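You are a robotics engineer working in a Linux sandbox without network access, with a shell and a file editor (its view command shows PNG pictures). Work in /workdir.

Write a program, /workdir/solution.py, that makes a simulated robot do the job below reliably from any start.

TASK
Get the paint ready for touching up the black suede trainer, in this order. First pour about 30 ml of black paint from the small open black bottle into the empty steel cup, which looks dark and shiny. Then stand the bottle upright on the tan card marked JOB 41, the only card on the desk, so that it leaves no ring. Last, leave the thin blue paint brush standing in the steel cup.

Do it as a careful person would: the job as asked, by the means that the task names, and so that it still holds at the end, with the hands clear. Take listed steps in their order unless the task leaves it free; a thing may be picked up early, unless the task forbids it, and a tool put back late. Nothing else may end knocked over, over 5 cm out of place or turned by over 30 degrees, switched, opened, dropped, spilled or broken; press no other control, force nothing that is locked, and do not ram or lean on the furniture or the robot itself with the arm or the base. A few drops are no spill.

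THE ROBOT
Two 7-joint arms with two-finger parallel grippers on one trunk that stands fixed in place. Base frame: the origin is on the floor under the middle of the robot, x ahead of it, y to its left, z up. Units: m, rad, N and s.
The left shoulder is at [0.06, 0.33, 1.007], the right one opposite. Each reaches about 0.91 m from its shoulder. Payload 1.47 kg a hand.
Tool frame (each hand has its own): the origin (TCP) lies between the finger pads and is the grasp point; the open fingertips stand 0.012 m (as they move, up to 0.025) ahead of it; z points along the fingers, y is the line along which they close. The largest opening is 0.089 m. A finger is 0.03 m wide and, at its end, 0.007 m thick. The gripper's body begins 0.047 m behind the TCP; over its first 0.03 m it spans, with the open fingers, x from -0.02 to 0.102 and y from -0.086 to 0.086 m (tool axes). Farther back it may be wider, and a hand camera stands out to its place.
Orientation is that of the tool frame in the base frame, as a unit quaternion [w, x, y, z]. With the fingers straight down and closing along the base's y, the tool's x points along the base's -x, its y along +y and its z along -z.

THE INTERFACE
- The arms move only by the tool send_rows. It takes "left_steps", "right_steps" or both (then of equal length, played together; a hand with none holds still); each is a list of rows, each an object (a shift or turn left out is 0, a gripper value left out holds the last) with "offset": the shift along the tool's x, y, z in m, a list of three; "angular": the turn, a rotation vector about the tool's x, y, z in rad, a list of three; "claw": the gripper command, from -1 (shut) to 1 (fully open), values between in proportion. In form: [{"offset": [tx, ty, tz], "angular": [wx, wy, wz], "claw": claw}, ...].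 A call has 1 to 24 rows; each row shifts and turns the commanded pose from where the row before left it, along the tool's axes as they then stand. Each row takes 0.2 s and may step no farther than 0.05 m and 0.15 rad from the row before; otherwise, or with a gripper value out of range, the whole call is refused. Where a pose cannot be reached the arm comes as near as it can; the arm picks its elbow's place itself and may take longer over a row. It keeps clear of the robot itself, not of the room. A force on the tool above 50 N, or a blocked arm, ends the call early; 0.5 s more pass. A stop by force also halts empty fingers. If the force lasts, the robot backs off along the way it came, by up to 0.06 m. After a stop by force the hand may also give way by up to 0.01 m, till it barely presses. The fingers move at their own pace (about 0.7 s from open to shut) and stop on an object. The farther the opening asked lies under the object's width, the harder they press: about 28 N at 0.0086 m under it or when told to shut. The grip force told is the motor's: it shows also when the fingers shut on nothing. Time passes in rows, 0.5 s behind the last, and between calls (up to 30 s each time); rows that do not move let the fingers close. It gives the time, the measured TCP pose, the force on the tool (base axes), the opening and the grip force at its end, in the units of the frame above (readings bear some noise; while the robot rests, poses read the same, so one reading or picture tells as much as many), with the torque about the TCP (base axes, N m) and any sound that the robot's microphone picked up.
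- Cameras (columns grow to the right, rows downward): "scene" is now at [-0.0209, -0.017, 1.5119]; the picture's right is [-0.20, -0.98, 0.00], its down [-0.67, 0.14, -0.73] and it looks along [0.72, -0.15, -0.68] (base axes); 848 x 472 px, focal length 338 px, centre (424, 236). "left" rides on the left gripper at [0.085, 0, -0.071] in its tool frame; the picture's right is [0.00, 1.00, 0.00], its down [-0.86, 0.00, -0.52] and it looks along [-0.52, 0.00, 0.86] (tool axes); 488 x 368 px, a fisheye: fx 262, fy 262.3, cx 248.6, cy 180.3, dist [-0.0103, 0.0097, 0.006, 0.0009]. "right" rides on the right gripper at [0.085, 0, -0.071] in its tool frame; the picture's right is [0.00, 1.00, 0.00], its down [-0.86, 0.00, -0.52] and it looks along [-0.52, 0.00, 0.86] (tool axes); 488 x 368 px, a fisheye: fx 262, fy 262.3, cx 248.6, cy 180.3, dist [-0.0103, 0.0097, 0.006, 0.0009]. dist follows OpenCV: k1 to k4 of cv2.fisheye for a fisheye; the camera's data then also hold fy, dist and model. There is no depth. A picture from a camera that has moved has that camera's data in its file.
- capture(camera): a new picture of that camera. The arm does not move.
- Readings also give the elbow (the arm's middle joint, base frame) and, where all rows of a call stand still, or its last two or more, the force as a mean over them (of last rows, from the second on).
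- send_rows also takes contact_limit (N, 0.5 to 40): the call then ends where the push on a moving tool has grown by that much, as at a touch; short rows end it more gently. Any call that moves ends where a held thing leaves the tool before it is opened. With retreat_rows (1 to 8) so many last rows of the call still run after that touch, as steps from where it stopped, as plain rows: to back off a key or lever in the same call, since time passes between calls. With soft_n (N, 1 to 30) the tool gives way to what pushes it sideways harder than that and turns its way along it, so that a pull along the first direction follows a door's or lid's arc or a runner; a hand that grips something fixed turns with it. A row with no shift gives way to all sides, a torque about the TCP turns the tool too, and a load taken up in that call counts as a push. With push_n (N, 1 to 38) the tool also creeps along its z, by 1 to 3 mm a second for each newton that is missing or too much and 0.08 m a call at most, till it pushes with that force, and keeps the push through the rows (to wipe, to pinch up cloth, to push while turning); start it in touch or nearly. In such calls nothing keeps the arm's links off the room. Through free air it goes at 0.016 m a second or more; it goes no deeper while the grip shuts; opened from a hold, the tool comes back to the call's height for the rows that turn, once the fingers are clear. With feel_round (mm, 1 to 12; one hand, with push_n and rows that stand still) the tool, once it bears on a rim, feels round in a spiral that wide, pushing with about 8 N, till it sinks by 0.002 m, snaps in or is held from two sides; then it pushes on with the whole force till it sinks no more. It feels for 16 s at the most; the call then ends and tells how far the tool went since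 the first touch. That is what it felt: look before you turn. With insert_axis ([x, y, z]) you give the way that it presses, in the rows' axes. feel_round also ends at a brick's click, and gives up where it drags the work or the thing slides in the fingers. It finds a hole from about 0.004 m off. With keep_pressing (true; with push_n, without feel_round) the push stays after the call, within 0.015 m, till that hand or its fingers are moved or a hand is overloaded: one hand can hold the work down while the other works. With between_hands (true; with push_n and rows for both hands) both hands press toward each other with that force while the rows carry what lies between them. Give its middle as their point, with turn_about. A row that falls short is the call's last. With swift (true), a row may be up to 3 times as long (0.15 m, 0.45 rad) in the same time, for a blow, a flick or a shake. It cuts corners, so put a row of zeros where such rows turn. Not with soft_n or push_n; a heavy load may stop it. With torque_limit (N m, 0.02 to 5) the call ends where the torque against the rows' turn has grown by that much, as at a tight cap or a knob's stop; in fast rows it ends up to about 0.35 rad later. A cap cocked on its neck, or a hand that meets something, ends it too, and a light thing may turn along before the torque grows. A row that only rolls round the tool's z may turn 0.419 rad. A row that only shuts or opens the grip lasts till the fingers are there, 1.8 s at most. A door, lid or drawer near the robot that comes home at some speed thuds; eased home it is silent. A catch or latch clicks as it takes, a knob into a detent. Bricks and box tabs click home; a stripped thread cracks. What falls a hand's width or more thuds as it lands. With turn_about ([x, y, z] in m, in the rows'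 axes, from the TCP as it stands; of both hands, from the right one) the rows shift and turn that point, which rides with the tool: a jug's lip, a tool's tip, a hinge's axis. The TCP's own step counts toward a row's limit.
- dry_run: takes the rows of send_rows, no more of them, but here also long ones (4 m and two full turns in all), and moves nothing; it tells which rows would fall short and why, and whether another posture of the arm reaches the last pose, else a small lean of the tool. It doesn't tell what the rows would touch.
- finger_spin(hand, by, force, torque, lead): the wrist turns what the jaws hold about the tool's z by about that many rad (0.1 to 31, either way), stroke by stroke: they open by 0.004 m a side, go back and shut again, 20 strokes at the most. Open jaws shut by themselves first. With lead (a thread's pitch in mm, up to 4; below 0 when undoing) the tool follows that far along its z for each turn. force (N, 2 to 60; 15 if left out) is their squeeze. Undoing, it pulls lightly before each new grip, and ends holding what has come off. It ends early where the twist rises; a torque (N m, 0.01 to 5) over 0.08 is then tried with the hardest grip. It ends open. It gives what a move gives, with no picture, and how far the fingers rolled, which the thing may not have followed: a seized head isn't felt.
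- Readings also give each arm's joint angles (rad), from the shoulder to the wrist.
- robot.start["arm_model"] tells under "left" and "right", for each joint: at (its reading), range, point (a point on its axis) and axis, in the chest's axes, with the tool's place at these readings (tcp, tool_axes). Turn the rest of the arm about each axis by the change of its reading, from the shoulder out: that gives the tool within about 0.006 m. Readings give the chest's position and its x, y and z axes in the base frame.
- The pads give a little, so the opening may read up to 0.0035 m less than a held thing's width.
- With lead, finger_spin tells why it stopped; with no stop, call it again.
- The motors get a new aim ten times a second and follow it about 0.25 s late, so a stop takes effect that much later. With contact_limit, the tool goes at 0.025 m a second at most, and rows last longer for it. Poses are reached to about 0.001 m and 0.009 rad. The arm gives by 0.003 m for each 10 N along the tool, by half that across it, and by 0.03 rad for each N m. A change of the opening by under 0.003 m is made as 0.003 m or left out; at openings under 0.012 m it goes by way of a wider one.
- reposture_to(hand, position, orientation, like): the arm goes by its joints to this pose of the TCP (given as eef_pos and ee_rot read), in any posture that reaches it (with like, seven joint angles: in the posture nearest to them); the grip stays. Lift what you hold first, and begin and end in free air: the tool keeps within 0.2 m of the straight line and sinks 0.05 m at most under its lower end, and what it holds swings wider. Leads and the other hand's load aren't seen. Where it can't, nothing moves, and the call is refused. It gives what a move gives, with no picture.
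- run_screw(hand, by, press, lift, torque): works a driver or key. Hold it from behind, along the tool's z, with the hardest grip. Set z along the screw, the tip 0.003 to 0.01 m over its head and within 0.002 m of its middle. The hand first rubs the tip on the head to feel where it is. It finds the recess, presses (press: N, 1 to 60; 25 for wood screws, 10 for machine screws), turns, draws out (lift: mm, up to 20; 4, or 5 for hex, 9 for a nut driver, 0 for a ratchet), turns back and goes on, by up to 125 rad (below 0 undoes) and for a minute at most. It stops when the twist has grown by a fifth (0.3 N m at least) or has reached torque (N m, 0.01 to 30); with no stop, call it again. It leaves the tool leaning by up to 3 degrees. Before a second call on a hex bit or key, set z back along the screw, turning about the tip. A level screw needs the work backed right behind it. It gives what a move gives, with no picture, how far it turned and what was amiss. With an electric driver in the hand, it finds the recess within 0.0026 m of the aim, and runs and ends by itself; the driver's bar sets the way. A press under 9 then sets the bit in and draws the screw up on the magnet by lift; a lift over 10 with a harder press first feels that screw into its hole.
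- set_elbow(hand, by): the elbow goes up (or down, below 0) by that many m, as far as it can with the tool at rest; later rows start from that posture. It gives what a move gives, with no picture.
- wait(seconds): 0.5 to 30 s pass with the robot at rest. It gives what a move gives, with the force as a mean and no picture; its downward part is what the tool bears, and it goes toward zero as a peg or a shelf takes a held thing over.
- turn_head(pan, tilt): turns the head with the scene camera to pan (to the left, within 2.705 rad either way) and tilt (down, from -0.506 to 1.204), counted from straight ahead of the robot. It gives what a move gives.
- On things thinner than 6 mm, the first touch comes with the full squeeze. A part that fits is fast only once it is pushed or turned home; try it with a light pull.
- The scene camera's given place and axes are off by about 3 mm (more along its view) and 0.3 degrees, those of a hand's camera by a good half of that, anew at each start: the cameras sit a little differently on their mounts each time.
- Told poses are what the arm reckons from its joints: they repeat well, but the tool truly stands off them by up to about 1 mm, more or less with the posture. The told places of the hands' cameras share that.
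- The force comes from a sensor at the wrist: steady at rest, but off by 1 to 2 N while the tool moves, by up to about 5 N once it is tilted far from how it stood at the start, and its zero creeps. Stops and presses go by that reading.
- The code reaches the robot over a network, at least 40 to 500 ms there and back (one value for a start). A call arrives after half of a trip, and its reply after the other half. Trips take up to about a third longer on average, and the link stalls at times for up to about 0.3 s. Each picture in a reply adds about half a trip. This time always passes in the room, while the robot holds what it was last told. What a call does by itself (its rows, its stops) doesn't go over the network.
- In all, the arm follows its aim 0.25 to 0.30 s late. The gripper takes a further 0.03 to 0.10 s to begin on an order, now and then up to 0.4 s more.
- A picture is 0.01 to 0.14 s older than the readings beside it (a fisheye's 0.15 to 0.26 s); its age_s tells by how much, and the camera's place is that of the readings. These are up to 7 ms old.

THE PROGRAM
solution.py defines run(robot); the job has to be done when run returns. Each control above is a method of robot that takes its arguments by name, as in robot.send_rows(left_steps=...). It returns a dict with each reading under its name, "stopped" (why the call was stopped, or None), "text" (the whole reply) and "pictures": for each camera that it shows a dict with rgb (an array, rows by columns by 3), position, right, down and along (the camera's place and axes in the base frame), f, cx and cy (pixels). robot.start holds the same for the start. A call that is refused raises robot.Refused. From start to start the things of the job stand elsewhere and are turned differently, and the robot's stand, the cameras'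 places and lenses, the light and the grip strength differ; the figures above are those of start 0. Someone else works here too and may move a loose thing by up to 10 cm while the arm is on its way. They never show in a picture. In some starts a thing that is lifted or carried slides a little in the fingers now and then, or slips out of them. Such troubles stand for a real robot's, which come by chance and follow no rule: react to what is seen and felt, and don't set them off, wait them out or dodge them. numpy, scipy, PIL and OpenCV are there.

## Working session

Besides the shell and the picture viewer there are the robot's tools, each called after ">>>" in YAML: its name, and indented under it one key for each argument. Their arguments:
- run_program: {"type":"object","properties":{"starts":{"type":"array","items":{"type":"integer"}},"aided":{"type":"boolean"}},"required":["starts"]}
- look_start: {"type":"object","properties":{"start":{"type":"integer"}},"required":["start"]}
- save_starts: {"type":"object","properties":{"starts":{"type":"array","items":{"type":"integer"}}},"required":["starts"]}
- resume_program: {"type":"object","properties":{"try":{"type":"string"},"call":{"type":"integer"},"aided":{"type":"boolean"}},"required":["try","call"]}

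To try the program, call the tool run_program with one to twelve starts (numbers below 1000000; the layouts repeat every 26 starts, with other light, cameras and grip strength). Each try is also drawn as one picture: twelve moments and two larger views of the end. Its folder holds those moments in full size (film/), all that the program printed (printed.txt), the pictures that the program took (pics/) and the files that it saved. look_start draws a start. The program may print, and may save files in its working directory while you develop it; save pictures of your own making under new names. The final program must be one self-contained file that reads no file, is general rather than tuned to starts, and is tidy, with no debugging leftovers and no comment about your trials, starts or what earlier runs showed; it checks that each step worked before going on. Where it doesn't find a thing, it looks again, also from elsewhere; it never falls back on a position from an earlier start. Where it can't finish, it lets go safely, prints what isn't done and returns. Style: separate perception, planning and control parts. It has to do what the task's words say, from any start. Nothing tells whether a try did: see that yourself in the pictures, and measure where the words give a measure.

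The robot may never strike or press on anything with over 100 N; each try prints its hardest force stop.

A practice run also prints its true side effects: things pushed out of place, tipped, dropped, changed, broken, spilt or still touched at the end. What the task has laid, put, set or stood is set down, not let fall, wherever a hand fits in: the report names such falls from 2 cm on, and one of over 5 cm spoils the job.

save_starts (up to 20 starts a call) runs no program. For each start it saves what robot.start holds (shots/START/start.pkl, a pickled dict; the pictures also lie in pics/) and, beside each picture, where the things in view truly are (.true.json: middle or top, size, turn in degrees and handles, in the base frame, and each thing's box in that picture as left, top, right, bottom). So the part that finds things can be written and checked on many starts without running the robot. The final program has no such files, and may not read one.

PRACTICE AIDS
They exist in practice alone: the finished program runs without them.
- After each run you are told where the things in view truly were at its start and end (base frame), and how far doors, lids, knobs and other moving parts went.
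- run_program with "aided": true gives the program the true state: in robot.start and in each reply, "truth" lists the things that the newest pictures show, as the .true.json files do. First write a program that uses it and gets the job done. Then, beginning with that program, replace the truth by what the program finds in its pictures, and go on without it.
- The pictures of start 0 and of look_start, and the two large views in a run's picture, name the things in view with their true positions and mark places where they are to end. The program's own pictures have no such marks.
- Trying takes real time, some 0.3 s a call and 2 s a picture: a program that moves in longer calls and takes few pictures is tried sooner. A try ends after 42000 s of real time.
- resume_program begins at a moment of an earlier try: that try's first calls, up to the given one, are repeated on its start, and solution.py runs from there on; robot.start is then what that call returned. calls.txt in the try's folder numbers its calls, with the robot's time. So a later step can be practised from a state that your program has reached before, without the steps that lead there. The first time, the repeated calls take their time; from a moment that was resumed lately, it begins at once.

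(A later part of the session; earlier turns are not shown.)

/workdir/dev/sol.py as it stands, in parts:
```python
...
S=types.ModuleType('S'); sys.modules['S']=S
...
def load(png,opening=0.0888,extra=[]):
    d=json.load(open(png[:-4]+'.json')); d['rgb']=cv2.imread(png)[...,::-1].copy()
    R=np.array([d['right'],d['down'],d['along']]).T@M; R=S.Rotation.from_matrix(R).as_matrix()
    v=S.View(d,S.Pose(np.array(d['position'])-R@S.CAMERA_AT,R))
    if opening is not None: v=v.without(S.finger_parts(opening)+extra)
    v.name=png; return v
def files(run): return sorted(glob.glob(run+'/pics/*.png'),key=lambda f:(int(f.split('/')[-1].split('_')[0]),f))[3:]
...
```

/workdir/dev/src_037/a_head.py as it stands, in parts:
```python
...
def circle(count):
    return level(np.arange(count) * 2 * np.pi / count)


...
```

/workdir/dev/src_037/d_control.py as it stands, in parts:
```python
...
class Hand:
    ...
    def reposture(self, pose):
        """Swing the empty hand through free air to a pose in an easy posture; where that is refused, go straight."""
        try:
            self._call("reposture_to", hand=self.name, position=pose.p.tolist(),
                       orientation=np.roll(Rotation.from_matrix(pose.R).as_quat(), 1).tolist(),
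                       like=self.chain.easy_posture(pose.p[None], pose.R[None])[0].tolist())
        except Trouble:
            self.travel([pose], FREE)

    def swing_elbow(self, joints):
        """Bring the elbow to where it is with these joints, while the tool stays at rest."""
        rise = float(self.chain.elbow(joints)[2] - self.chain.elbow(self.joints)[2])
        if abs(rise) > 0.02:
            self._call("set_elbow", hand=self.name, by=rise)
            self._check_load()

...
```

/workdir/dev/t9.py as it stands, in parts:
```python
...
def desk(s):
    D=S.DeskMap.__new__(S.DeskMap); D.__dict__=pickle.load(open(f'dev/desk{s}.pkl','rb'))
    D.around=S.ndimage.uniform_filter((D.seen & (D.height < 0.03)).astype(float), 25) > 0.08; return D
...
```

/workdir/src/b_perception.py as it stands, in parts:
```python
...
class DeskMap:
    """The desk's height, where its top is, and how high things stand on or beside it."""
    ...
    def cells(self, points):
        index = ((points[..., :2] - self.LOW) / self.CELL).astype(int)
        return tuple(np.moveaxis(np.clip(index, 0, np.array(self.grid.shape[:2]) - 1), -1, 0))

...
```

>>> run_program:
  starts: [312,313,314,315,316,317,318,319,320,321,322,323]
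  aided: false

```text
start 312: the program ran to its end; ended at 366 s after 193 calls; force stops 0; side effects: none; picture: runs/037_start312/film.png
truly, at the start (base frame, m): black paint bottle middle [0.544, 0.384, 0.737], turned 101.0 degrees; steel cup middle [0.73, -0.335, 0.746], turned 158.0 degrees; job board middle [0.826, -0.113, 0.701], turned 148.0 degrees; paint brush middle [0.558, 0.117, 0.712], turned 131.0 degrees; suede trainer middle [0.569, -0.075, 0.756], turned 125.0 degrees; black paint cap middle [0.49, 0.215, 0.709], turned 15.0 degrees; phone middle [0.554, 0.135, 0.704], turned 1.0 degrees; motorbike key middle [0.51, 0.243, 0.705], turned 170.0 degrees; padlock key middle [0.582, 0.199, 0.713], turned to -0.0 degrees (shut 0.0, open 90.0); key remote middle [0.526, 0.288, 0.707], turned 46.0 degrees; brass key middle [0.565, 0.259, 0.706], turned to -0.0 degrees (shut -100.0, open 100.0)
truly, at the end (base frame, m): black paint bottle middle [0.83, -0.107, 0.739], turned 43.0 degrees; steel cup middle [0.73, -0.335, 0.746], turned 158.0 degrees; job board middle [0.826, -0.113, 0.701], turned 148.0 degrees; paint brush middle [0.742, -0.348, 0.789], turned 139.0 degrees; sauce cap middle [0.697, 0.386, 0.902], turned -78.0 degrees; sauce bottle middle [0.697, 0.386, 0.804], turned -78.0 degrees; flask cap middle [0.802, 0.381, 0.881], turned -78.0 degrees; stud box lid middle [0.595, 0.31, 0.728], turned 1.0 degrees; lock button middle [0.539, 0.3, 0.714], slid to -0.0 (shut 0.0, open 0.001); unlock button middle [0.532, 0.292, 0.714], slid to -0.0 (shut 0.0, open 0.001); find button middle [0.524, 0.284, 0.714], slid to -0.0 (shut 0.0, open 0.001)
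truly, parts that move: padlock key turns from 0 (shut) to 90 (open) degrees: -0 at the start, -0 to -0 on the way, -0 at the end; brass key turns from -100 (shut) to 100 (open) degrees: -0 at the start, -0 to -0 on the way, -0 at the end; drawer key turns from -100 (shut) to 100 (open) degrees: 0 at the start, 0 to 0 on the way, 0 at the end; padlock shackle turns from 0 (shut) to -180 (open) degrees: -183.6 at the start, -183.6 to -183.6 on the way, -183.6 at the end; ticket button slides from 0 (shut) to 2 (open) mm: -0 at the start, -0 to -0 on the way, -0 at the end; unlock button slides from 0 (shut) to 1 (open) mm: -0 at the start, -0 to -0 on the way, -0 at the end; find button slides from 0 (shut) to 1 (open) mm: -0 at the start, -0 to -0 on the way, -0 at the end; lock button slides from 0 (shut) to 1 (open) mm: -0 at the start, -0 to -0 on the way, -0 at the end
About 29 ml are in the cup.
Done.

start 313: the program ran to its end; ended at 570 s after 289 calls; force stops 0; side effects: none; picture: runs/037_start313/film.png
truly, at the start (base frame, m): black paint bottle middle [0.8, 0.37, 0.737], turned -45.0 degrees; steel cup middle [0.388, -0.273, 0.746], turned 48.0 degrees; job board middle [0.689, -0.104, 0.701], turned 117.0 degrees; paint brush middle [0.689, 0.183, 0.712], turned 86.0 degrees; suede trainer middle [0.562, 0.04, 0.756], turned 80.0 degrees; ticket button middle [0.779, -0.004, 0.801], slid to -0.0 (shut 0.0, open 0.002)
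truly, at the end (base frame, m): black paint bottle middle [0.476, -0.385, 0.737], turned -101.0 degrees; steel cup middle [0.388, -0.273, 0.746], turned 48.0 degrees; job board middle [0.689, -0.104, 0.701], turned 117.0 degrees; paint brush middle [0.689, 0.183, 0.712], turned 86.0 degrees
truly, parts that move: ticket button slides from 0 (shut) to 2 (open) mm: -0 at the start, -0 to -0 on the way, -0 at the end; padlock key turns from 0 (shut) to 90 (open) degrees: -0 at the start, -0 to -0 on the way, -0 at the end; brass key turns from -100 (shut) to 100 (open) degrees: -0 at the start, -0 to -0 on the way, -0 at the end; drawer key turns from -100 (shut) to 100 (open) degrees: 0 at the start, 0 to 0 on the way, 0 at the end; lock button slides from 0 (shut) to 1 (open) mm: -0 at the start, -0 to -0 on the way, -0 at the end; unlock button slides from 0 (shut) to 1 (open) mm: -0 at the start, -0 to -0 on the way, -0 at the end; find button slides from 0 (shut) to 1 (open) mm: -0 at the start, -0 to -0 on the way, -0 at the end; key ring turns from -20 (shut) to 150 (open) degrees: -1.2 at the start, -1.2 to -1.2 on the way, -1.2 at the end
Trouble: there is no clear way to tip the bottle.
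Trouble: there is no clear way to tip the bottle.
Trouble: there is no clear way to tip the bottle.
Trouble: there is no clear way to tip the bottle.
Not done: pour the paint into the cup; stand the bottle on the card; stand the brush in the cup.

start 314: the program ran to its end; ended at 401 s after 218 calls; force stops 0; side effects: none; picture: runs/037_start314/film.png
truly, at the start (base frame, m): black paint bottle middle [0.8, 0.441, 0.737], turned -45.0 degrees; steel cup middle [0.506, -0.226, 0.746], turned -148.0 degrees; job board middle [0.773, -0.237, 0.701], turned -150.0 degrees; paint brush middle [0.689, 0.253, 0.712], turned 86.0 degrees
truly, at the end (base frame, m): black paint bottle middle [0.773, -0.236, 0.739], turned -101.0 degrees; steel cup middle [0.506, -0.226, 0.746], turned -148.0 degrees; job board middle [0.773, -0.237, 0.701], turned -150.0 degrees; paint brush middle [0.523, -0.224, 0.788], turned -179.0 degrees
truly, parts that move: ticket button slides from 0 (shut) to 2 (open) mm: -0 at the start, -0 to -0 on the way, -0 at the end; padlock key turns from 0 (shut) to 90 (open) degrees: -0 at the start, -0 to -0 on the way, -0 at the end; brass key turns from -100 (shut) to 100 (open) degrees: -0 at the start, -0 to -0 on the way, -0 at the end; drawer key turns from -100 (shut) to 100 (open) degrees: 0 at the start, 0 to 0 on the way, 0 at the end; key ring turns from -20 (shut) to 150 (open) degrees: -1.2 at the start, -1.2 to -1.2 on the way, -1.2 at the end; lock button slides from 0 (shut) to 1 (open) mm: -0 at the start, -0 to -0 on the way, -0 at the end; unlock button slides from 0 (shut) to 1 (open) mm: -0 at the start, -0 to -0 on the way, -0 at the end; find button slides from 0 (shut) to 1 (open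) mm: -0 at the start, -0 to -0 on the way, -0 at the end
About 33 ml are in the cup.
Done.

start 315: the program ran to its end; ended at 488 s after 214 calls; force stops 0; side effects: none; picture: runs/037_start315/film.png
truly, at the start (base frame, m): black paint bottle middle [0.532, 0.322, 0.737], turned -175.0 degrees; steel cup middle [0.686, -0.335, 0.746], turned -175.0 degrees; job board middle [0.781, -0.172, 0.701], turned -75.0 degrees; paint brush middle [0.558, 0.067, 0.712], turned 131.0 degrees; black paint cap middle [0.49, 0.165, 0.709], turned 15.0 degrees; motorbike key middle [0.51, 0.193, 0.705], turned 170.0 degrees; phone middle [0.554, 0.085, 0.704], turned 1.0 degrees; padlock key middle [0.582, 0.149, 0.713], turned to -0.0 degrees (shut 0.0, open 90.0); key remote middle [0.526, 0.238, 0.707], turned 46.0 degrees; sauce cap middle [0.697, 0.336, 0.902], turned -78.0 degrees; brass key middle [0.565, 0.209, 0.706], turned to -0.0 degrees (shut -100.0, open 100.0)
truly, at the end (base frame, m): black paint bottle middle [0.781, -0.17, 0.739], turned 147.0 degrees; steel cup middle [0.686, -0.335, 0.746], turned -175.0 degrees; job board middle [0.781, -0.172, 0.701], turned -75.0 degrees; paint brush middle [0.702, -0.344, 0.788], turned 151.0 degrees; sauce cap middle [0.697, 0.336, 0.902], turned -78.0 degrees; sauce bottle middle [0.697, 0.336, 0.804], turned -78.0 degrees
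truly, parts that move: padlock key turns from 0 (shut) to 90 (open) degrees: -0 at the start, -0 to -0 on the way, -0 at the end; brass key turns from -100 (shut) to 100 (open) degrees: -0 at the start, -0 to -0 on the way, -0 at the end; drawer key turns from -100 (shut) to 100 (open) degrees: 0 at the start, 0 to 0 on the way, 0 at the end; padlock shackle turns from 0 (shut) to -180 (open) degrees: -183.6 at the start, -183.6 to -183.6 on the way, -183.6 at the end; lock button slides from 0 (shut) to 1 (open) mm: -0 at the start, -0 to -0 on the way, -0 at the end; ticket button slides from 0 (shut) to 2 (open) mm: -0 at the start, -0 to -0 on the way, -0 at the end; unlock button slides from 0 (shut) to 1 (open) mm: -0 at the start, -0 to -0 on the way, -0 at the end; find button slides from 0 (shut) to 1 (open) mm: -0 at the start, -0 to -0 on the way, -0 at the end
About 30 ml are in the cup.
Done.

start 316: the program ran to its end; ended at 377 s after 196 calls; force stops 0; side effects: none; picture: runs/037_start316/film.png
truly, at the start (base frame, m): black paint bottle middle [0.6, 0.344, 0.737], turned -69.0 degrees; steel cup middle [0.557, -0.474, 0.746], turned 33.0 degrees; job board middle [0.889, -0.256, 0.701], turned 135.0 degrees; paint brush middle [0.558, 0.067, 0.712], turned 131.0 degrees; suede trainer middle [0.569, -0.125, 0.756], turned 125.0 degrees; black paint cap middle [0.49, 0.165, 0.709], turned 15.0 degrees
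truly, at the end (base frame, m): black paint bottle middle [0.887, -0.255, 0.739], turned -125.0 degrees; steel cup middle [0.557, -0.474, 0.746], turned 33.0 degrees; job board middle [0.889, -0.256, 0.701], turned 135.0 degrees; paint brush middle [0.566, -0.489, 0.789], turned 124.0 degrees; sauce cap middle [0.697, 0.336, 0.902], turned -78.0 degrees; sauce bottle middle [0.697, 0.336, 0.804], turned -78.0 degrees
truly, parts that move: brass key turns from -100 (shut) to 100 (open) degrees: -0 at the start, -0 to -0 on the way, -0 at the end; drawer key turns from -100 (shut) to 100 (open) degrees: 0 at the start, 0 to 0 on the way, 0 at the end; padlock key turns from 0 (shut) to 90 (open) degrees: -0 at the start, -0 to -0 on the way, -0 at the end; padlock shackle turns from 0 (shut) to -180 (open) degrees: -183.6 at the start, -183.6 to -183.6 on the way, -183.6 at the end; ticket button slides from 0 (shut) to 2 (open) mm: -0 at the start, -0 to -0 on the way, -0 at the end; lock button slides from 0 (shut) to 1 (open) mm: -0 at the start, -0 to -0 on the way, -0 at the end; unlock button slides from 0 (shut) to 1 (open) mm: -0 at the start, -0 to -0 on the way, -0 at the end; find button slides from 0 (shut) to 1 (open) mm: -0 at the start, -0 to -0 on the way, -0 at the end
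About 30 ml are in the cup.
Done.

start 317: the program ran to its end; ended at 433 s after 212 calls; force stops 0; side effects: none; picture: runs/037_start317/film.png
truly, at the start (base frame, m): black paint bottle middle [0.521, 0.324, 0.737], turned -91.0 degrees; steel cup middle [0.582, -0.33, 0.746], turned -43.0 degrees; job board middle [0.772, -0.182, 0.701], turned 155.0 degrees; paint brush middle [0.558, 0.067, 0.712], turned 131.0 degrees; suede trainer middle [0.569, -0.125, 0.756], turned 125.0 degrees; black paint cap middle [0.49, 0.165, 0.709], turned 15.0 degrees
truly, at the end (base frame, m): black paint bottle middle [0.778, -0.18, 0.739], turned 175.0 degrees; steel cup middle [0.582, -0.33, 0.746], turned -43.0 degrees; job board middle [0.772, -0.182, 0.701], turned 155.0 degrees; paint brush middle [0.6, -0.332, 0.788], turned 165.0 degrees; sauce cap middle [0.697, 0.336, 0.902], turned -78.0 degrees; sauce bottle middle [0.697, 0.336, 0.804], turned -78.0 degrees
truly, parts that move: brass key turns from -100 (shut) to 100 (open) degrees: -0 at the start, -0 to -0 on the way, -0 at the end; drawer key turns from -100 (shut) to 100 (open) degrees: 0 at the start, 0 to 0 on the way, 0 at the end; padlock key turns from 0 (shut) to 90 (open) degrees: -0 at the start, -0 to -0 on the way, -0 at the end; padlock shackle turns from 0 (shut) to -180 (open) degrees: -183.6 at the start, -183.6 to -183.6 on the way, -183.6 at the end; ticket button slides from 0 (shut) to 2 (open) mm: -0 at the start, -0 to -0 on the way, -0 at the end; lock button slides from 0 (shut) to 1 (open) mm: -0 at the start, -0 to -0 on the way, -0 at the end; unlock button slides from 0 (shut) to 1 (open) mm: -0 at the start, -0 to -0 on the way, -0 at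 the end; find button slides from 0 (shut) to 1 (open) mm: -0 at the start, -0 to -0 on the way, -0 at the end
About 28 ml are in the cup.
Done.

start 318: the program ran to its end; ended at 371 s after 192 calls; force stops 0; side effects: none; picture: runs/037_start318/film.png
truly, at the start (base frame, m): black paint bottle middle [0.504, 0.378, 0.737], turned 0.0 degrees; steel cup middle [0.551, -0.327, 0.746], turned -157.0 degrees; job board middle [0.874, -0.053, 0.701], turned -54.0 degrees; paint brush middle [0.558, 0.167, 0.712], turned 131.0 degrees; phone middle [0.554, 0.185, 0.704], turned 1.0 degrees; black paint cap middle [0.49, 0.265, 0.709], turned 15.0 degrees; padlock key middle [0.582, 0.249, 0.713], turned to -0.0 degrees (shut 0.0, open 90.0); motorbike key middle [0.51, 0.293, 0.705], turned 170.0 degrees; suede trainer middle [0.569, -0.025, 0.756], turned 125.0 degrees; empty sachet middle [0.615, 0.186, 0.701], its own corners [[0.6, 0.163, 0.7], [0.63, 0.164, 0.7], [0.629, 0.209, 0.7], [0.599, 0.208, 0.7]], 100% lying open; padlock middle [0.632, 0.247, 0.711], turned -3.0 degrees; brass key middle [0.565, 0.309, 0.706], turned to -0.0 degrees (shut -100.0, open 100.0); ticket button middle [0.754, 0.098, 0.801], slid to -0.0 (shut 0.0, open 0.002); key remote middle [0.526, 0.338, 0.707], turned 46.0 degrees; key bunch middle [0.569, 0.325, 0.703], turned 0.0 degrees; drawer key middle [0.568, 0.322, 0.701], turned to 0.0 degrees (shut -100.0, open 100.0)
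truly, at the end (base frame, m): black paint bottle middle [0.859, -0.062, 0.739], turned -76.0 degrees; steel cup middle [0.551, -0.327, 0.746], turned -157.0 degrees; job board middle [0.874, -0.053, 0.701], turned -54.0 degrees; paint brush middle [0.569, -0.33, 0.788], turned 175.0 degrees; sauce cap middle [0.697, 0.436, 0.902], turned -78.0 degrees; sauce bottle middle [0.697, 0.436, 0.804], turned -78.0 degrees; stud box lid middle [0.595, 0.36, 0.728], turned 1.0 degrees; flask cap middle [0.802, 0.431, 0.881], turned -78.0 degrees; key remote middle [0.526, 0.338, 0.707], turned 46.0 degrees; key bunch middle [0.569, 0.325, 0.703], turned 0.0 degrees; drawer key middle [0.568, 0.322, 0.701], turned to 0.0 degrees (shut -100.0, open 100.0); brass key middle [0.565, 0.309, 0.706], turned to -0.0 degrees (shut -100.0, open 100.0); stud box middle [0.671, 0.361, 0.728], turned 1.0 degrees
truly, parts that move: padlock key turns from 0 (shut) to 90 (open) degrees: -0 at the start, -0 to -0 on the way, -0 at the end; brass key turns from -100 (shut) to 100 (open) degrees: -0 at the start, -0 to -0 on the way, -0 at the end; ticket button slides from 0 (shut) to 2 (open) mm: -0 at the start, -0 to -0 on the way, -0 at the end; drawer key turns from -100 (shut) to 100 (open) degrees: 0 at the start, 0 to 0 on the way, 0 at the end; padlock shackle turns from 0 (shut) to -180 (open) degrees: -183.6 at the start, -183.7 to -183.6 on the way, -183.7 at the end; lock button slides from 0 (shut) to 1 (open) mm: -0 at the start, -0 to -0 on the way, -0 at the end; unlock button slides from 0 (shut) to 1 (open) mm: -0 at the start, -0 to -0 on the way, -0 at the end; find button slides from 0 (shut) to 1 (open) mm: -0 at the start, -0 to -0 on the way, -0 at the end
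About 30 ml are in the cup.
Done.

start 319: the program ran to its end; ended at 662 s after 311 calls; force stops 0; side effects: black paint tipped; spilled 38 ml or g; something was spilt; picture: runs/037_start319/film.png
truly, at the start (base frame, m): black paint bottle middle [0.53, 0.377, 0.737], turned 164.0 degrees; steel cup middle [0.509, -0.343, 0.746], turned -54.0 degrees; job board middle [0.848, -0.091, 0.701], turned 139.0 degrees; paint brush middle [0.558, 0.117, 0.712], turned 131.0 degrees; black paint cap middle [0.49, 0.215, 0.709], turned 15.0 degrees
truly, at the end (base frame, m): black paint bottle middle [0.511, -0.182, 0.724], turned -18.0 degrees; steel cup middle [0.509, -0.343, 0.746], turned -54.0 degrees; job board middle [0.848, -0.091, 0.701], turned 139.0 degrees; paint brush middle [0.558, 0.117, 0.712], turned 131.0 degrees; sauce cap middle [0.697, 0.386, 0.902], turned -78.0 degrees; sauce bottle middle [0.697, 0.386, 0.804], turned -78.0 degrees; flask cap middle [0.802, 0.381, 0.881], turned -78.0 degrees; stud box lid middle [0.595, 0.31, 0.728], turned 1.0 degrees; unlock button middle [0.532, 0.292, 0.714], slid to -0.0 (shut 0.0, open 0.001); find button middle [0.524, 0.284, 0.714], slid to -0.0 (shut 0.0, open 0.001); key remote middle [0.526, 0.288, 0.707], turned 46.0 degrees
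truly, parts that move: brass key turns from -100 (shut) to 100 (open) degrees: -0 at the start, -0 to -0 on the way, -0 at the end; drawer key turns from -100 (shut) to 100 (open) degrees: 0 at the start, 0 to 0 on the way, 0 at the end; padlock key turns from 0 (shut) to 90 (open) degrees: -0 at the start, -0 to -0 on the way, -0 at the end; padlock shackle turns from 0 (shut) to -180 (open) degrees: -183.6 at the start, -183.6 to -183.6 on the way, -183.6 at the end; ticket button slides from 0 (shut) to 2 (open) mm: -0 at the start, -0 to -0 on the way, -0 at the end; lock button slides from 0 (shut) to 1 (open) mm: -0 at the start, -0 to -0 on the way, -0 at the end; unlock button slides from 0 (shut) to 1 (open) mm: -0 at the start, -0 to -0 on the way, -0 at the end; find button slides from 0 (shut) to 1 (open) mm: -0 at the start, -0 to -0 on the way, -0 at the end
Trouble: the right hand lost what it held.
Trouble: the right hand lost what it held.
Trouble: the left hand has no clear way.
Trouble: the left hand has no clear way.
Not done: pour the paint into the cup; stand the bottle on the card; stand the brush in the cup.

start 320: the program ran to its end; ended at 410 s after 210 calls; force stops 0; side effects: none; picture: runs/037_start320/film.png
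truly, at the start (base frame, m): black paint bottle middle [0.504, 0.278, 0.737], turned 0.0 degrees; steel cup middle [0.667, -0.444, 0.746], turned -94.0 degrees; job board middle [0.772, -0.243, 0.701], turned 20.0 degrees; paint brush middle [0.558, 0.067, 0.712], turned 131.0 degrees; black paint cap middle [0.49, 0.165, 0.709], turned 15.0 degrees
truly, at the end (base frame, m): black paint bottle middle [0.773, -0.239, 0.739], turned -6.0 degrees; steel cup middle [0.667, -0.444, 0.746], turned -94.0 degrees; job board middle [0.772, -0.243, 0.701], turned 20.0 degrees; paint brush middle [0.677, -0.46, 0.788], turned 128.0 degrees; sauce cap middle [0.697, 0.336, 0.902], turned -78.0 degrees; sauce bottle middle [0.697, 0.336, 0.804], turned -78.0 degrees
truly, parts that move: brass key turns from -100 (shut) to 100 (open) degrees: -0 at the start, -0 to -0 on the way, -0 at the end; drawer key turns from -100 (shut) to 100 (open) degrees: 0 at the start, 0 to 0 on the way, 0 at the end; padlock key turns from 0 (shut) to 90 (open) degrees: -0 at the start, -0 to -0 on the way, -0 at the end; padlock shackle turns from 0 (shut) to -180 (open) degrees: -183.6 at the start, -183.6 to -183.6 on the way, -183.6 at the end; ticket button slides from 0 (shut) to 2 (open) mm: -0 at the start, -0 to -0 on the way, -0 at the end; unlock button slides from 0 (shut) to 1 (open) mm: -0 at the start, -0 to -0 on the way, -0 at the end; find button slides from 0 (shut) to 1 (open) mm: -0 at the start, -0 to -0 on the way, -0 at the end; lock button slides from 0 (shut) to 1 (open) mm: -0 at the start, -0 to -0 on the way, -0 at the end
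About 29 ml are in the cup.
Done.

start 321: the program ran to its end; ended at 433 s after 191 calls; force stops 0; side effects: none; picture: runs/037_start321/film.png
truly, at the start (base frame, m): black paint bottle middle [0.547, 0.395, 0.737], turned 173.0 degrees; steel cup middle [0.729, -0.302, 0.746], turned 79.0 degrees; job board middle [0.774, -0.16, 0.701], turned 86.0 degrees; paint brush middle [0.558, 0.117, 0.712], turned 131.0 degrees; black paint cap middle [0.49, 0.215, 0.709], turned 15.0 degrees; motorbike key middle [0.51, 0.243, 0.705], turned 170.0 degrees; phone middle [0.554, 0.135, 0.704], turned 1.0 degrees; padlock key middle [0.582, 0.199, 0.713], turned to -0.0 degrees (shut 0.0, open 90.0); key remote middle [0.526, 0.288, 0.707], turned 46.0 degrees; brass key middle [0.565, 0.259, 0.706], turned to -0.0 degrees (shut -100.0, open 100.0); suede trainer middle [0.569, -0.075, 0.756], turned 125.0 degrees; sauce cap middle [0.697, 0.386, 0.902], turned -78.0 degrees; key bunch middle [0.569, 0.275, 0.703], turned 0.0 degrees; stud box lid middle [0.595, 0.31, 0.728], turned 1.0 degrees; drawer key middle [0.568, 0.272, 0.701], turned to 0.0 degrees (shut -100.0, open 100.0); padlock middle [0.632, 0.197, 0.711], turned -3.0 degrees
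truly, at the end (base frame, m): black paint bottle middle [0.775, -0.159, 0.739], turned 126.0 degrees; steel cup middle [0.729, -0.302, 0.746], turned 79.0 degrees; job board middle [0.774, -0.16, 0.701], turned 86.0 degrees; paint brush middle [0.745, -0.311, 0.788], turned 156.0 degrees; sauce cap middle [0.697, 0.386, 0.902], turned -78.0 degrees; sauce bottle middle [0.697, 0.386, 0.804], turned -78.0 degrees; flask cap middle [0.802, 0.381, 0.881], turned -78.0 degrees; stud box lid middle [0.595, 0.31, 0.728], turned 1.0 degrees
truly, parts that move: padlock key turns from 0 (shut) to 90 (open) degrees: -0 at the start, -0 to -0 on the way, -0 at the end; brass key turns from -100 (shut) to 100 (open) degrees: -0 at the start, -0 to -0 on the way, -0 at the end; drawer key turns from -100 (shut) to 100 (open) degrees: 0 at the start, 0 to 0 on the way, 0 at the end; padlock shackle turns from 0 (shut) to -180 (open) degrees: -183.6 at the start, -183.6 to -183.6 on the way, -183.6 at the end; ticket button slides from 0 (shut) to 2 (open) mm: -0 at the start, -0 to -0 on the way, -0 at the end; find button slides from 0 (shut) to 1 (open) mm: -0 at the start, -0 to -0 on the way, -0 at the end; lock button slides from 0 (shut) to 1 (open) mm: -0 at the start, -0 to -0 on the way, -0 at the end; unlock button slides from 0 (shut) to 1 (open) mm: -0 at the start, -0 to -0 on the way, -0 at the end
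About 29 ml are in the cup.
Done.

start 322: the program ran to its end; ended at 428 s after 207 calls; force stops 0; side effects: none; picture: runs/037_start322/film.png
truly, at the start (base frame, m): black paint bottle middle [0.504, 0.328, 0.737], turned 0.0 degrees; steel cup middle [0.725, -0.4, 0.746], turned -46.0 degrees; job board middle [0.802, -0.101, 0.701], turned -137.0 degrees; paint brush middle [0.558, 0.117, 0.712], turned 131.0 degrees; suede trainer middle [0.569, -0.075, 0.756], turned 125.0 degrees; black paint cap middle [0.49, 0.215, 0.709], turned 15.0 degrees; phone middle [0.554, 0.135, 0.704], turned 1.0 degrees; padlock key middle [0.582, 0.199, 0.713], turned to -0.0 degrees (shut 0.0, open 90.0); motorbike key middle [0.51, 0.243, 0.705], turned 170.0 degrees
truly, at the end (base frame, m): black paint bottle middle [0.806, -0.098, 0.739], turned -58.0 degrees; steel cup middle [0.725, -0.4, 0.746], turned -46.0 degrees; job board middle [0.802, -0.101, 0.701], turned -137.0 degrees; paint brush middle [0.738, -0.415, 0.792], turned 126.0 degrees; sauce cap middle [0.697, 0.386, 0.902], turned -78.0 degrees; sauce bottle middle [0.697, 0.386, 0.804], turned -78.0 degrees; flask cap middle [0.802, 0.381, 0.881], turned -78.0 degrees; stud box lid middle [0.595, 0.31, 0.728], turned 1.0 degrees; lock button middle [0.539, 0.3, 0.714], slid to -0.0 (shut 0.0, open 0.001); unlock button middle [0.532, 0.292, 0.714], slid to -0.0 (shut 0.0, open 0.001); find button middle [0.524, 0.284, 0.714], slid to -0.0 (shut 0.0, open 0.001)
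truly, parts that move: padlock key turns from 0 (shut) to 90 (open) degrees: -0 at the start, -0 to -0 on the way, -0 at the end; brass key turns from -100 (shut) to 100 (open) degrees: -0 at the start, -0 to -0 on the way, -0 at the end; drawer key turns from -100 (shut) to 100 (open) degrees: 0 at the start, 0 to 0 on the way, 0 at the end; padlock shackle turns from 0 (shut) to -180 (open) degrees: -183.6 at the start, -183.6 to -183.6 on the way, -183.6 at the end; ticket button slides from 0 (shut) to 2 (open) mm: -0 at the start, -0 to -0 on the way, -0 at the end; lock button slides from 0 (shut) to 1 (open) mm: -0 at the start, -0 to -0 on the way, -0 at the end; find button slides from 0 (shut) to 1 (open) mm: -0 at the start, -0 to -0 on the way, -0 at the end; unlock button slides from 0 (shut) to 1 (open) mm: -0 at the start, -0 to -0 on the way, -0 at the end
About 29 ml are in the cup.
Done.

start 323: the program ran to its end; ended at 564 s after 274 calls; force stops 0; side effects: black paint tipped; spilled 41 ml or g; black paint was dropped, not set down; something was spilt; picture: runs/037_start323/film.png
truly, at the start (base frame, m): black paint bottle middle [0.542, 0.368, 0.737], turned -87.0 degrees; steel cup middle [0.613, -0.294, 0.746], turned -35.0 degrees; job board middle [0.831, -0.115, 0.701], turned -52.0 degrees; paint brush middle [0.558, 0.117, 0.712], turned 131.0 degrees; black paint cap middle [0.49, 0.215, 0.709], turned 15.0 degrees; motorbike key middle [0.51, 0.243, 0.705], turned 170.0 degrees; phone middle [0.554, 0.135, 0.704], turned 1.0 degrees
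truly, at the end (base frame, m): black paint bottle middle [0.765, 1.079, 0.024], turned -18.0 degrees; steel cup middle [0.613, -0.294, 0.746], turned -35.0 degrees; job board middle [0.831, -0.115, 0.701], turned -52.0 degrees; paint brush middle [0.558, 0.117, 0.712], turned 131.0 degrees; sauce cap middle [0.697, 0.386, 0.902], turned -78.0 degrees; sauce bottle middle [0.697, 0.386, 0.804], turned -78.0 degrees; flask cap middle [0.802, 0.381, 0.881], turned -78.0 degrees; stud box lid middle [0.595, 0.31, 0.728], turned 1.0 degrees; lock button middle [0.539, 0.3, 0.714], slid to -0.0 (shut 0.0, open 0.001); unlock button middle [0.532, 0.292, 0.714], slid to -0.0 (shut 0.0, open 0.001); find button middle [0.524, 0.284, 0.714], slid to -0.0 (shut 0.0, open 0.001)
truly, parts that move: brass key turns from -100 (shut) to 100 (open) degrees: -0 at the start, -0 to -0 on the way, -0 at the end; drawer key turns from -100 (shut) to 100 (open) degrees: 0 at the start, 0 to 0 on the way, 0 at the end; padlock key turns from 0 (shut) to 90 (open) degrees: -0 at the start, -0 to -0 on the way, -0 at the end; padlock shackle turns from 0 (shut) to -180 (open) degrees: -183.6 at the start, -183.6 to -183.6 on the way, -183.6 at the end; ticket button slides from 0 (shut) to 2 (open) mm: -0 at the start, -0 to -0 on the way, -0 at the end; lock button slides from 0 (shut) to 1 (open) mm: -0 at the start, -0 to -0 on the way, -0 at the end; unlock button slides from 0 (shut) to 1 (open) mm: -0 at the start, -0 to -0 on the way, -0 at the end; find button slides from 0 (shut) to 1 (open) mm: -0 at the start, -0 to -0 on the way, -0 at the end
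Trouble: the left hand lost what it held.
Trouble: the left hand has no clear way.
Trouble: the left hand has no clear way.
Trouble: the left hand has no clear way.
Not done: pour the paint into the cup; stand the bottle on the card; stand the brush in the cup.
```

```bash
cd /workdir; for s in 313 319 323; do echo == $s; awk '{printf "%s:%s:%s ", $1,$2,$4} END{print ""}' runs/037_start$s/calls.txt | sed 's/send_rows/s/g;s/capture/C/g;s/dry_run/d/g;s/set_elbow/e/g;s/reposture_to/R/g' | cut -d' ' -f42-190; done; head -3 runs/037_start313/calls.txt
```

```text
== 313
42:88.2:e 43:88.3:d 44:92.7:s 45:95.3:s 46:95.5:C 47:97.2:s 48:101.3:s 49:101.4:C 50:104.2:s 51:104.3:C 52:108.9:s 53:115.4:e 54:115.5:d 55:119.6:s 56:123.7:s 57:123.8:C 58:125.2:e 59:125.3:d 60:126.8:s 61:130.5:s 62:132.5:s 63:135.8:s 64:137.2:wait 65:138.5:s 66:141.6:s 67:143.0:d 68:148.3:s 69:152.2:s 70:153.9:e 71:154.0:d 72:158.3:s 73:161.0:s 74:161.2:C 75:163.1:s 76:167.3:s 77:167.4:C 78:169.2:s 79:169.3:C 80:174.1:s 81:176.5:e 82:176.6:d 83:181.9:s 84:182.2:C 85:185.0:e 86:185.2:d 87:188.1:s 88:190.8:s 89:192.9:wait 90:193.1:C 91:195.8:s 92:198.0:d 93:201.9:s 94:202.1:d 95:203.6:s 96:203.8:d 97:206.1:s 98:206.3:C 99:206.7:d 100:208.6:s 101:211.3:s 102:213.4:wait 103:213.6:C 104:216.4:s 105:220.1:d 106:223.8:s 107:223.9:d 108:225.4:s 109:229.5:e 110:229.7:d 111:232.3:s 112:232.5:C 113:234.1:e 114:234.2:d 115:235.7:s 116:239.6:s 117:241.7:s 118:244.8:s 119:246.2:wait 120:247.3:s 121:250.6:s 122:253.5:e 123:253.6:d 124:257.1:s 125:258.4:s 126:260.1:R 127:260.2:C 128:262.4:s 129:262.6:C 130:264.7:s 131:264.9:C 132:267.0:s 133:267.2:C 134:269.3:s 135:269.5:C 136:271.6:s 137:271.8:C 138:273.9:s 139:274.1:C 140:276.2:s 141:276.4:C 142:278.6:s 143:278.7:C 144:282.3:s 145:283.4:s 146:285.8:R 147:285.9:C 148:288.1:s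 149:288.2:C 150:290.4:s 151:290.5:C 152:292.7:s 153:292.8:C 154:295.0:s 155:295.1:C 156:297.3:s 157:297.4:C 158:299.6:s 159:299.7:C 160:301.9:s 161:302.0:C 162:304.2:s 163:304.4:C 164:308.1:s 165:338.0:s 166:339.7:e 167:339.8:d 168:343.1:s 169:345.8:s 170:345.9:C 171:347.9:s 172:352.2:s 173:352.3:C 174:354.2:s 175:354.4:C 176:359.2:s 177:360.8:e 178:360.9:d 179:363.2:s 180:363.4:C 181:365.9:e 182:366.0:d 183:368.3:s 184:371.0:s 185:373.2:wait 186:373.3:C 187:376.1:s 188:378.4:d 189:382.1:s 190:382.2:d
== 319
42:95.1:d 43:97.7:s 44:100.6:s 45:100.9:C 46:103.1:s 47:107.2:s 48:107.5:C 49:110.0:s 50:110.3:C 51:115.1:s 52:121.0:e 53:121.3:d 54:125.5:s 55:129.8:s 56:130.0:C 57:130.7:d 58:132.6:s 59:136.4:s 60:138.6:s 61:141.3:s 62:142.8:wait 63:144.3:s 64:147.6:s 65:149.3:d 66:153.1:s 67:157.0:s 68:160.6:s 69:162.1:e 70:162.4:d 71:165.9:s 72:168.7:s 73:169.0:C 74:171.0:s 75:175.4:s 76:175.7:C 77:177.9:s 78:178.2:C 79:183.2:s 80:185.6:e 81:185.8:d 82:189.9:s 83:190.2:C 84:193.2:e 85:193.5:d 86:195.8:s 87:198.6:s 88:200.9:wait 89:201.2:C 90:204.2:s 91:207.4:d 92:210.1:s 93:210.4:C 94:212.0:e 95:212.3:d 96:213.9:s 97:217.8:s 98:220.0:s 99:222.7:s 100:224.3:wait 101:225.5:s 102:228.8:s 103:233.5:s 104:233.9:d 105:236.2:s 106:239.1:s 107:239.3:C 108:241.3:s 109:245.8:s 110:246.1:C 111:248.3:s 112:248.6:C 113:251.5:s 114:253.1:wait 115:253.4:d 116:255.1:s 117:255.3:d 118:260.3:s 119:261.7:e 120:262.0:d 121:265.2:s 122:266.5:s 123:269.0:R 124:269.3:C 125:271.7:s 126:272.0:C 127:275.2:s 128:275.5:C 129:277.9:s 130:278.2:C 131:280.5:s 132:280.8:C 133:283.4:s 134:283.7:C 135:286.1:s 136:286.4:C 137:288.9:s 138:289.2:C 139:291.7:s 140:292.0:C 141:295.9:s 142:297.6:s 143:299.9:R 144:300.2:C 145:302.6:s 146:302.9:C 147:305.3:s 148:305.6:C 149:307.9:s 150:308.2:C 151:310.6:s 152:311.0:C 153:313.4:s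 154:313.6:C 155:316.0:s 156:316.3:C 157:318.7:s 158:319.0:C 159:321.4:s 160:321.7:C 161:325.7:s 162:354.7:s 163:356.3:e 164:356.6:d 165:359.9:s 166:362.7:s 167:363.0:C 168:365.1:s 169:369.7:s 170:370.0:C 171:372.2:s 172:372.6:C 173:376.0:s 174:377.6:wait 175:377.9:d 176:379.6:s 177:379.9:d 178:384.3:s 179:386.9:e 180:387.2:d 181:390.5:s 182:391.5:s 183:393.4:R 184:393.6:C 185:396.1:s 186:396.4:C 187:398.8:s 188:399.1:C 189:401.7:s 190:401.9:C
== 323
42:96.5:d 43:99.2:s 44:102.0:s 45:102.3:C 46:104.5:s 47:108.6:s 48:108.8:C 49:111.0:s 50:111.3:C 51:115.1:s 52:116.7:wait 53:117.0:d 54:120.6:s 55:120.9:d 56:122.5:s 57:124.9:e 58:125.2:d 59:127.8:s 60:129.4:s 61:131.4:R 62:131.7:C 63:134.0:s 64:134.3:C 65:136.7:s 66:136.9:C 67:139.3:s 68:139.5:C 69:141.9:s 70:142.2:C 71:144.6:s 72:144.8:C 73:147.2:s 74:147.4:C 75:149.8:s 76:150.0:C 77:152.4:s 78:152.7:C 79:156.4:s 80:157.4:s 81:159.7:R 82:160.0:C 83:162.3:s 84:162.6:C 85:164.9:s 86:165.2:C 87:167.5:s 88:167.8:C 89:170.1:s 90:170.4:C 91:172.7:s 92:173.0:C 93:175.3:s 94:175.6:C 95:177.9:s 96:178.2:C 97:180.5:s 98:180.8:C 99:184.8:s 100:207.4:s 101:209.2:R 102:209.4:C 103:211.8:s 104:212.1:C 105:214.4:s 106:214.7:C 107:217.1:s 108:217.3:C 109:219.6:s 110:219.9:C 111:222.3:s 112:222.6:C 113:224.9:s 114:225.2:C 115:227.6:s 116:227.9:C 117:230.2:s 118:230.5:C 119:233.9:s 120:234.9:s 121:236.6:R 122:236.9:C 123:239.3:s 124:239.5:C 125:241.8:s 126:242.1:C 127:244.4:s 128:244.7:C 129:247.1:s 130:247.3:C 131:249.7:s 132:249.9:C 133:252.3:s 134:252.6:C 135:255.0:s 136:255.2:C 137:257.6:s 138:257.9:C 139:261.5:s 140:292.5:s 141:294.9:R 142:295.2:C 143:297.6:s 144:297.9:C 145:300.2:s 146:300.5:C 147:302.9:s 148:303.2:C 149:305.5:s 150:305.8:C 151:308.2:s 152:308.4:C 153:310.8:s 154:311.1:C 155:313.5:s 156:313.7:C 157:316.1:s 158:316.3:C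 159:320.4:s 160:321.5:s 161:324.1:R 162:324.4:C 163:326.7:s 164:327.1:C 165:329.6:s 166:329.8:C 167:332.2:s 168:332.4:C 169:334.8:s 170:335.1:C 171:337.6:s 172:337.8:C 173:340.2:s 174:340.5:C 175:342.8:s 176:343.1:C 177:345.5:s 178:345.7:C 179:350.1:s 180:381.6:s 181:383.5:d 182:385.1:s 183:385.3:d 184:386.9:s 185:388.1:s 186:389.9:R 187:390.2:C 188:392.5:s 189:392.8:C 190:395.2:s
1 0.9 s send_rows
2 5.0 s reposture_to
3 5.1 s capture
```

View /workdir/runs/037_start313/film.png

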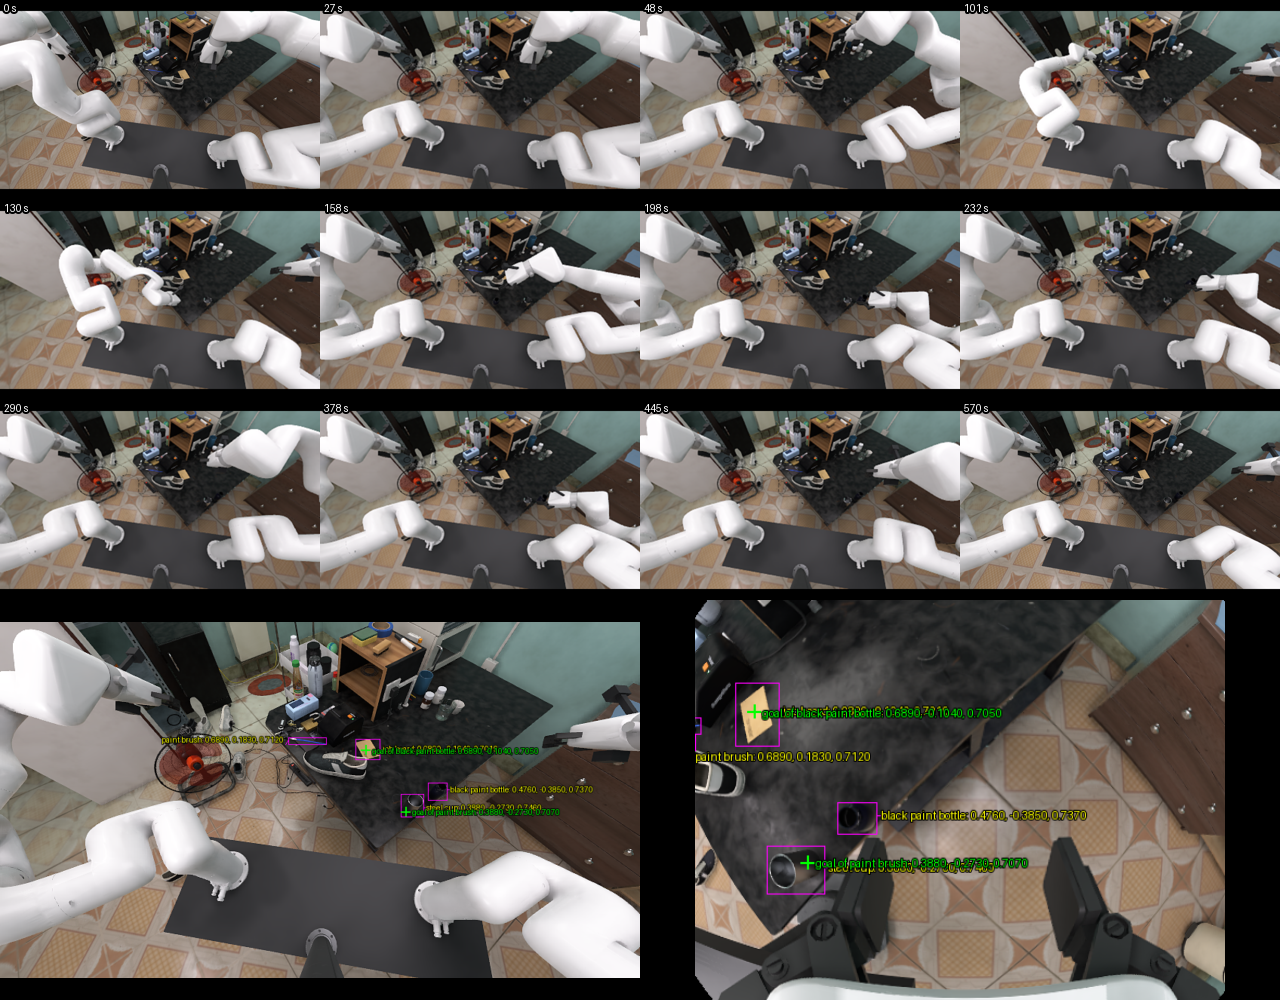

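```bash
cd /workdir/dev; sed -n 1,60p fake.py; cat > t77.py <<'E'
from sol import *
run='/workdir/runs/037_start313'
vs=[load(f) for f in files(run)[:18]]; desk=S.DeskMap(vs); print(desk.z)
pickle.dump(desk.__dict__,open('/tmp/d313.pkl','wb'))
h=np.clip(desk.height/0.3*255,0,255).astype(np.uint8); im=cv2.applyColorMap(h,cv2.COLORMAP_JET); im[~desk.seen]=0; im[desk.top&(desk.height<0.01)]=(90,90,90)
i,j=desk.cells(np.array([.388,-.273])); cv2.circle(im,(int(j),int(i)),10,(255,255,255),1)
cv2.imwrite('o.png',cv2.resize(im[::-1,::-1],None,fx=3,fy=3,interpolation=cv2.INTER_NEAREST))
E
timeout 300 python3 t77.py
```

```text
"""Kinematic stand-in for the robot, with perception replaced by truth."""
import sys,glob,json,pickle,time,io,contextlib
sys.path.insert(0,'/workdir/dev')
from sol import *
from scipy.spatial.transform import Rotation
Pose,UP=S.Pose,S.UP
MAPS={1:('011_start23',0),23:('011_start23',0),17:('011_start23',-14),4:('020_start57',0),15:('020_start57',0),20:('020_start57',0),22:('019_start6',0),
      0:('011_start0',0),2:('016_start2',0),11:('016_start11',0),3:('019_start3',0),6:('019_start6',0),8:('019_start8',0),13:('019_start13',0)}
for n in (57,59,61,62,64,66,68,70,71,73,76,77): MAPS[n%26]=(f'020_start{n}',0)
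def truth(n):
    T={}
    for f in glob.glob(f'/workdir/shots/{n}/pics/*.true.json'):
        d=json.load(open(f)); d=d if isinstance(d,list) else d.get('things',d)
        for t in d: T[t['name']]=t
    return T
def swivel(ch,q):
    _,_,pts,_=ch.forward(q); s,e,w=pts[:,0],pts[:,3],pts[:,4]
    n=S.unit(w-s); up=S.unit(UP-n*n[:,2:]); left=np.cross(up,n)
    return np.arctan2(((e-s)*left).sum(1),((e-s)*up).sum(1))*np.sign(ch.shoulder[1])
def jac(ch,q,rw=0.3):
    at,ax,pts,axes=ch.forward(q[None]); return at[0],ax[0],np.concatenate([np.cross(axes[0],at[0]-pts[0]),rw*axes[0]],1).T,pts[0]
def dls(ch,q,T,n=3):
    for _ in range(n):
        at,ax,J,_=jac(ch,q); e=np.hstack([T.p-at,0.3*Rotation.from_matrix(T.R@ax.T).as_rotvec()])
        if np.linalg.norm(e)<1e-4: break
        d=J.T@np.linalg.solve(J@J.T+1.5e-4*np.eye(6),e); q=np.clip(q+d/max(1,abs(d).max()/0.25),ch.low,ch.high-0.06*np.eye(7)[3])
    return q
class Refused(Exception): pass
class FakeView:
    def __init__(s,tool): s.tool=tool
    def without(s,parts): return s
class Robot:
    Refused=Refused
    def __init__(s,n,seed=0,move=0.0,slip=0.0):
        s.rng=np.random.default_rng(1000*seed+n); s.slip=slip; s.n=n
        s.start=pickle.load(open(f'/workdir/shots/{n}/start.pkl','rb')); s.start.pop('pictures')
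        s.ch={h:S.Chain(s.start['arm_model'][h],np.array(s.start['chest position'])) for h in S.SIDES}
        s.q={h:np.array(s.start[h+'_joint angles']) for h in S.SIDES}; s.w={h:0.0888 for h in S.SIDES}
        T=truth(n); s.desk=run_desk(MAPS[n][0]); sh=MAPS[n][1]
        for k in ('height','top','around','seen'): setattr(s.desk,k,np.roll(getattr(s.desk,k),sh,1))
        s.desk.grid=s.desk.grid.astype(float); s.desk.top=s.desk._outline(); z=s.z=s.desk.z
        g=lambda k:S.at_height(T[k]['centre'],z)
        s.bottle,s.cup=g('black paint bottle'),g('steel cup'); s.card=S.Card(g('job board')+0.002*UP,np.radians(T['job board']['yaw']+90))
        way=S.level(np.radians(T['paint brush']['yaw'])); s.brush=S.Brush(g('paint brush')+0.0115*UP-0.0925*way,way)
        if move:
            room=S.Room(s.desk); edge=S.ndimage.distance_transform_edt(s.desk.top)*0.005
            for _ in range(100):
                which=s.rng.integers(2); d=move*S.level(s.rng.uniform(0,6.3))*s.rng.uniform(0.5,1)
                p=(s.cup,s.card.centre)[which]+d; o=(s.card.centre,s.cup)[which]
                if room.distance(S.at_height(p,z)[None],())[0]>(0.05,0.07)[which] and edge[s.desk.cells(p)]>0.05 and S.gap(p,o)>0.11:
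                    if which: s.card.centre=p
                    else: s.cup=p
                    break
        s.held=s.holder=s.pinch=None; s.t=0; s.left=s.rng.uniform(52,68); s.ml=0; s.Q={h:[] for h in S.SIDES}; s.calls=0; s.log=[]; s.wetdesk=0; s.elbows=0; s.maxtilt=0; s.short=0
    def pose(s,h): at,ax,_,_=jac(s.ch[h],s.q[h]); return Pose(at,ax)
    def reply(s,stopped=None):
        r={'stopped':stopped,'time_s':s.t}; s.calls+=1
        for h in S.SIDES:
            P=s.pose(h); r.update({h+'_eef_pos':P.p,h+'_ee_rot':np.roll(Rotation.from_matrix(P.R).as_quat(),1),h+'_joint angles':s.q[h],h+'_gripper_width':s.w[h],h+'_elbow':jac(s.ch[h],s.q[h])[3][3]})
        return r
0.6979551929116621
```

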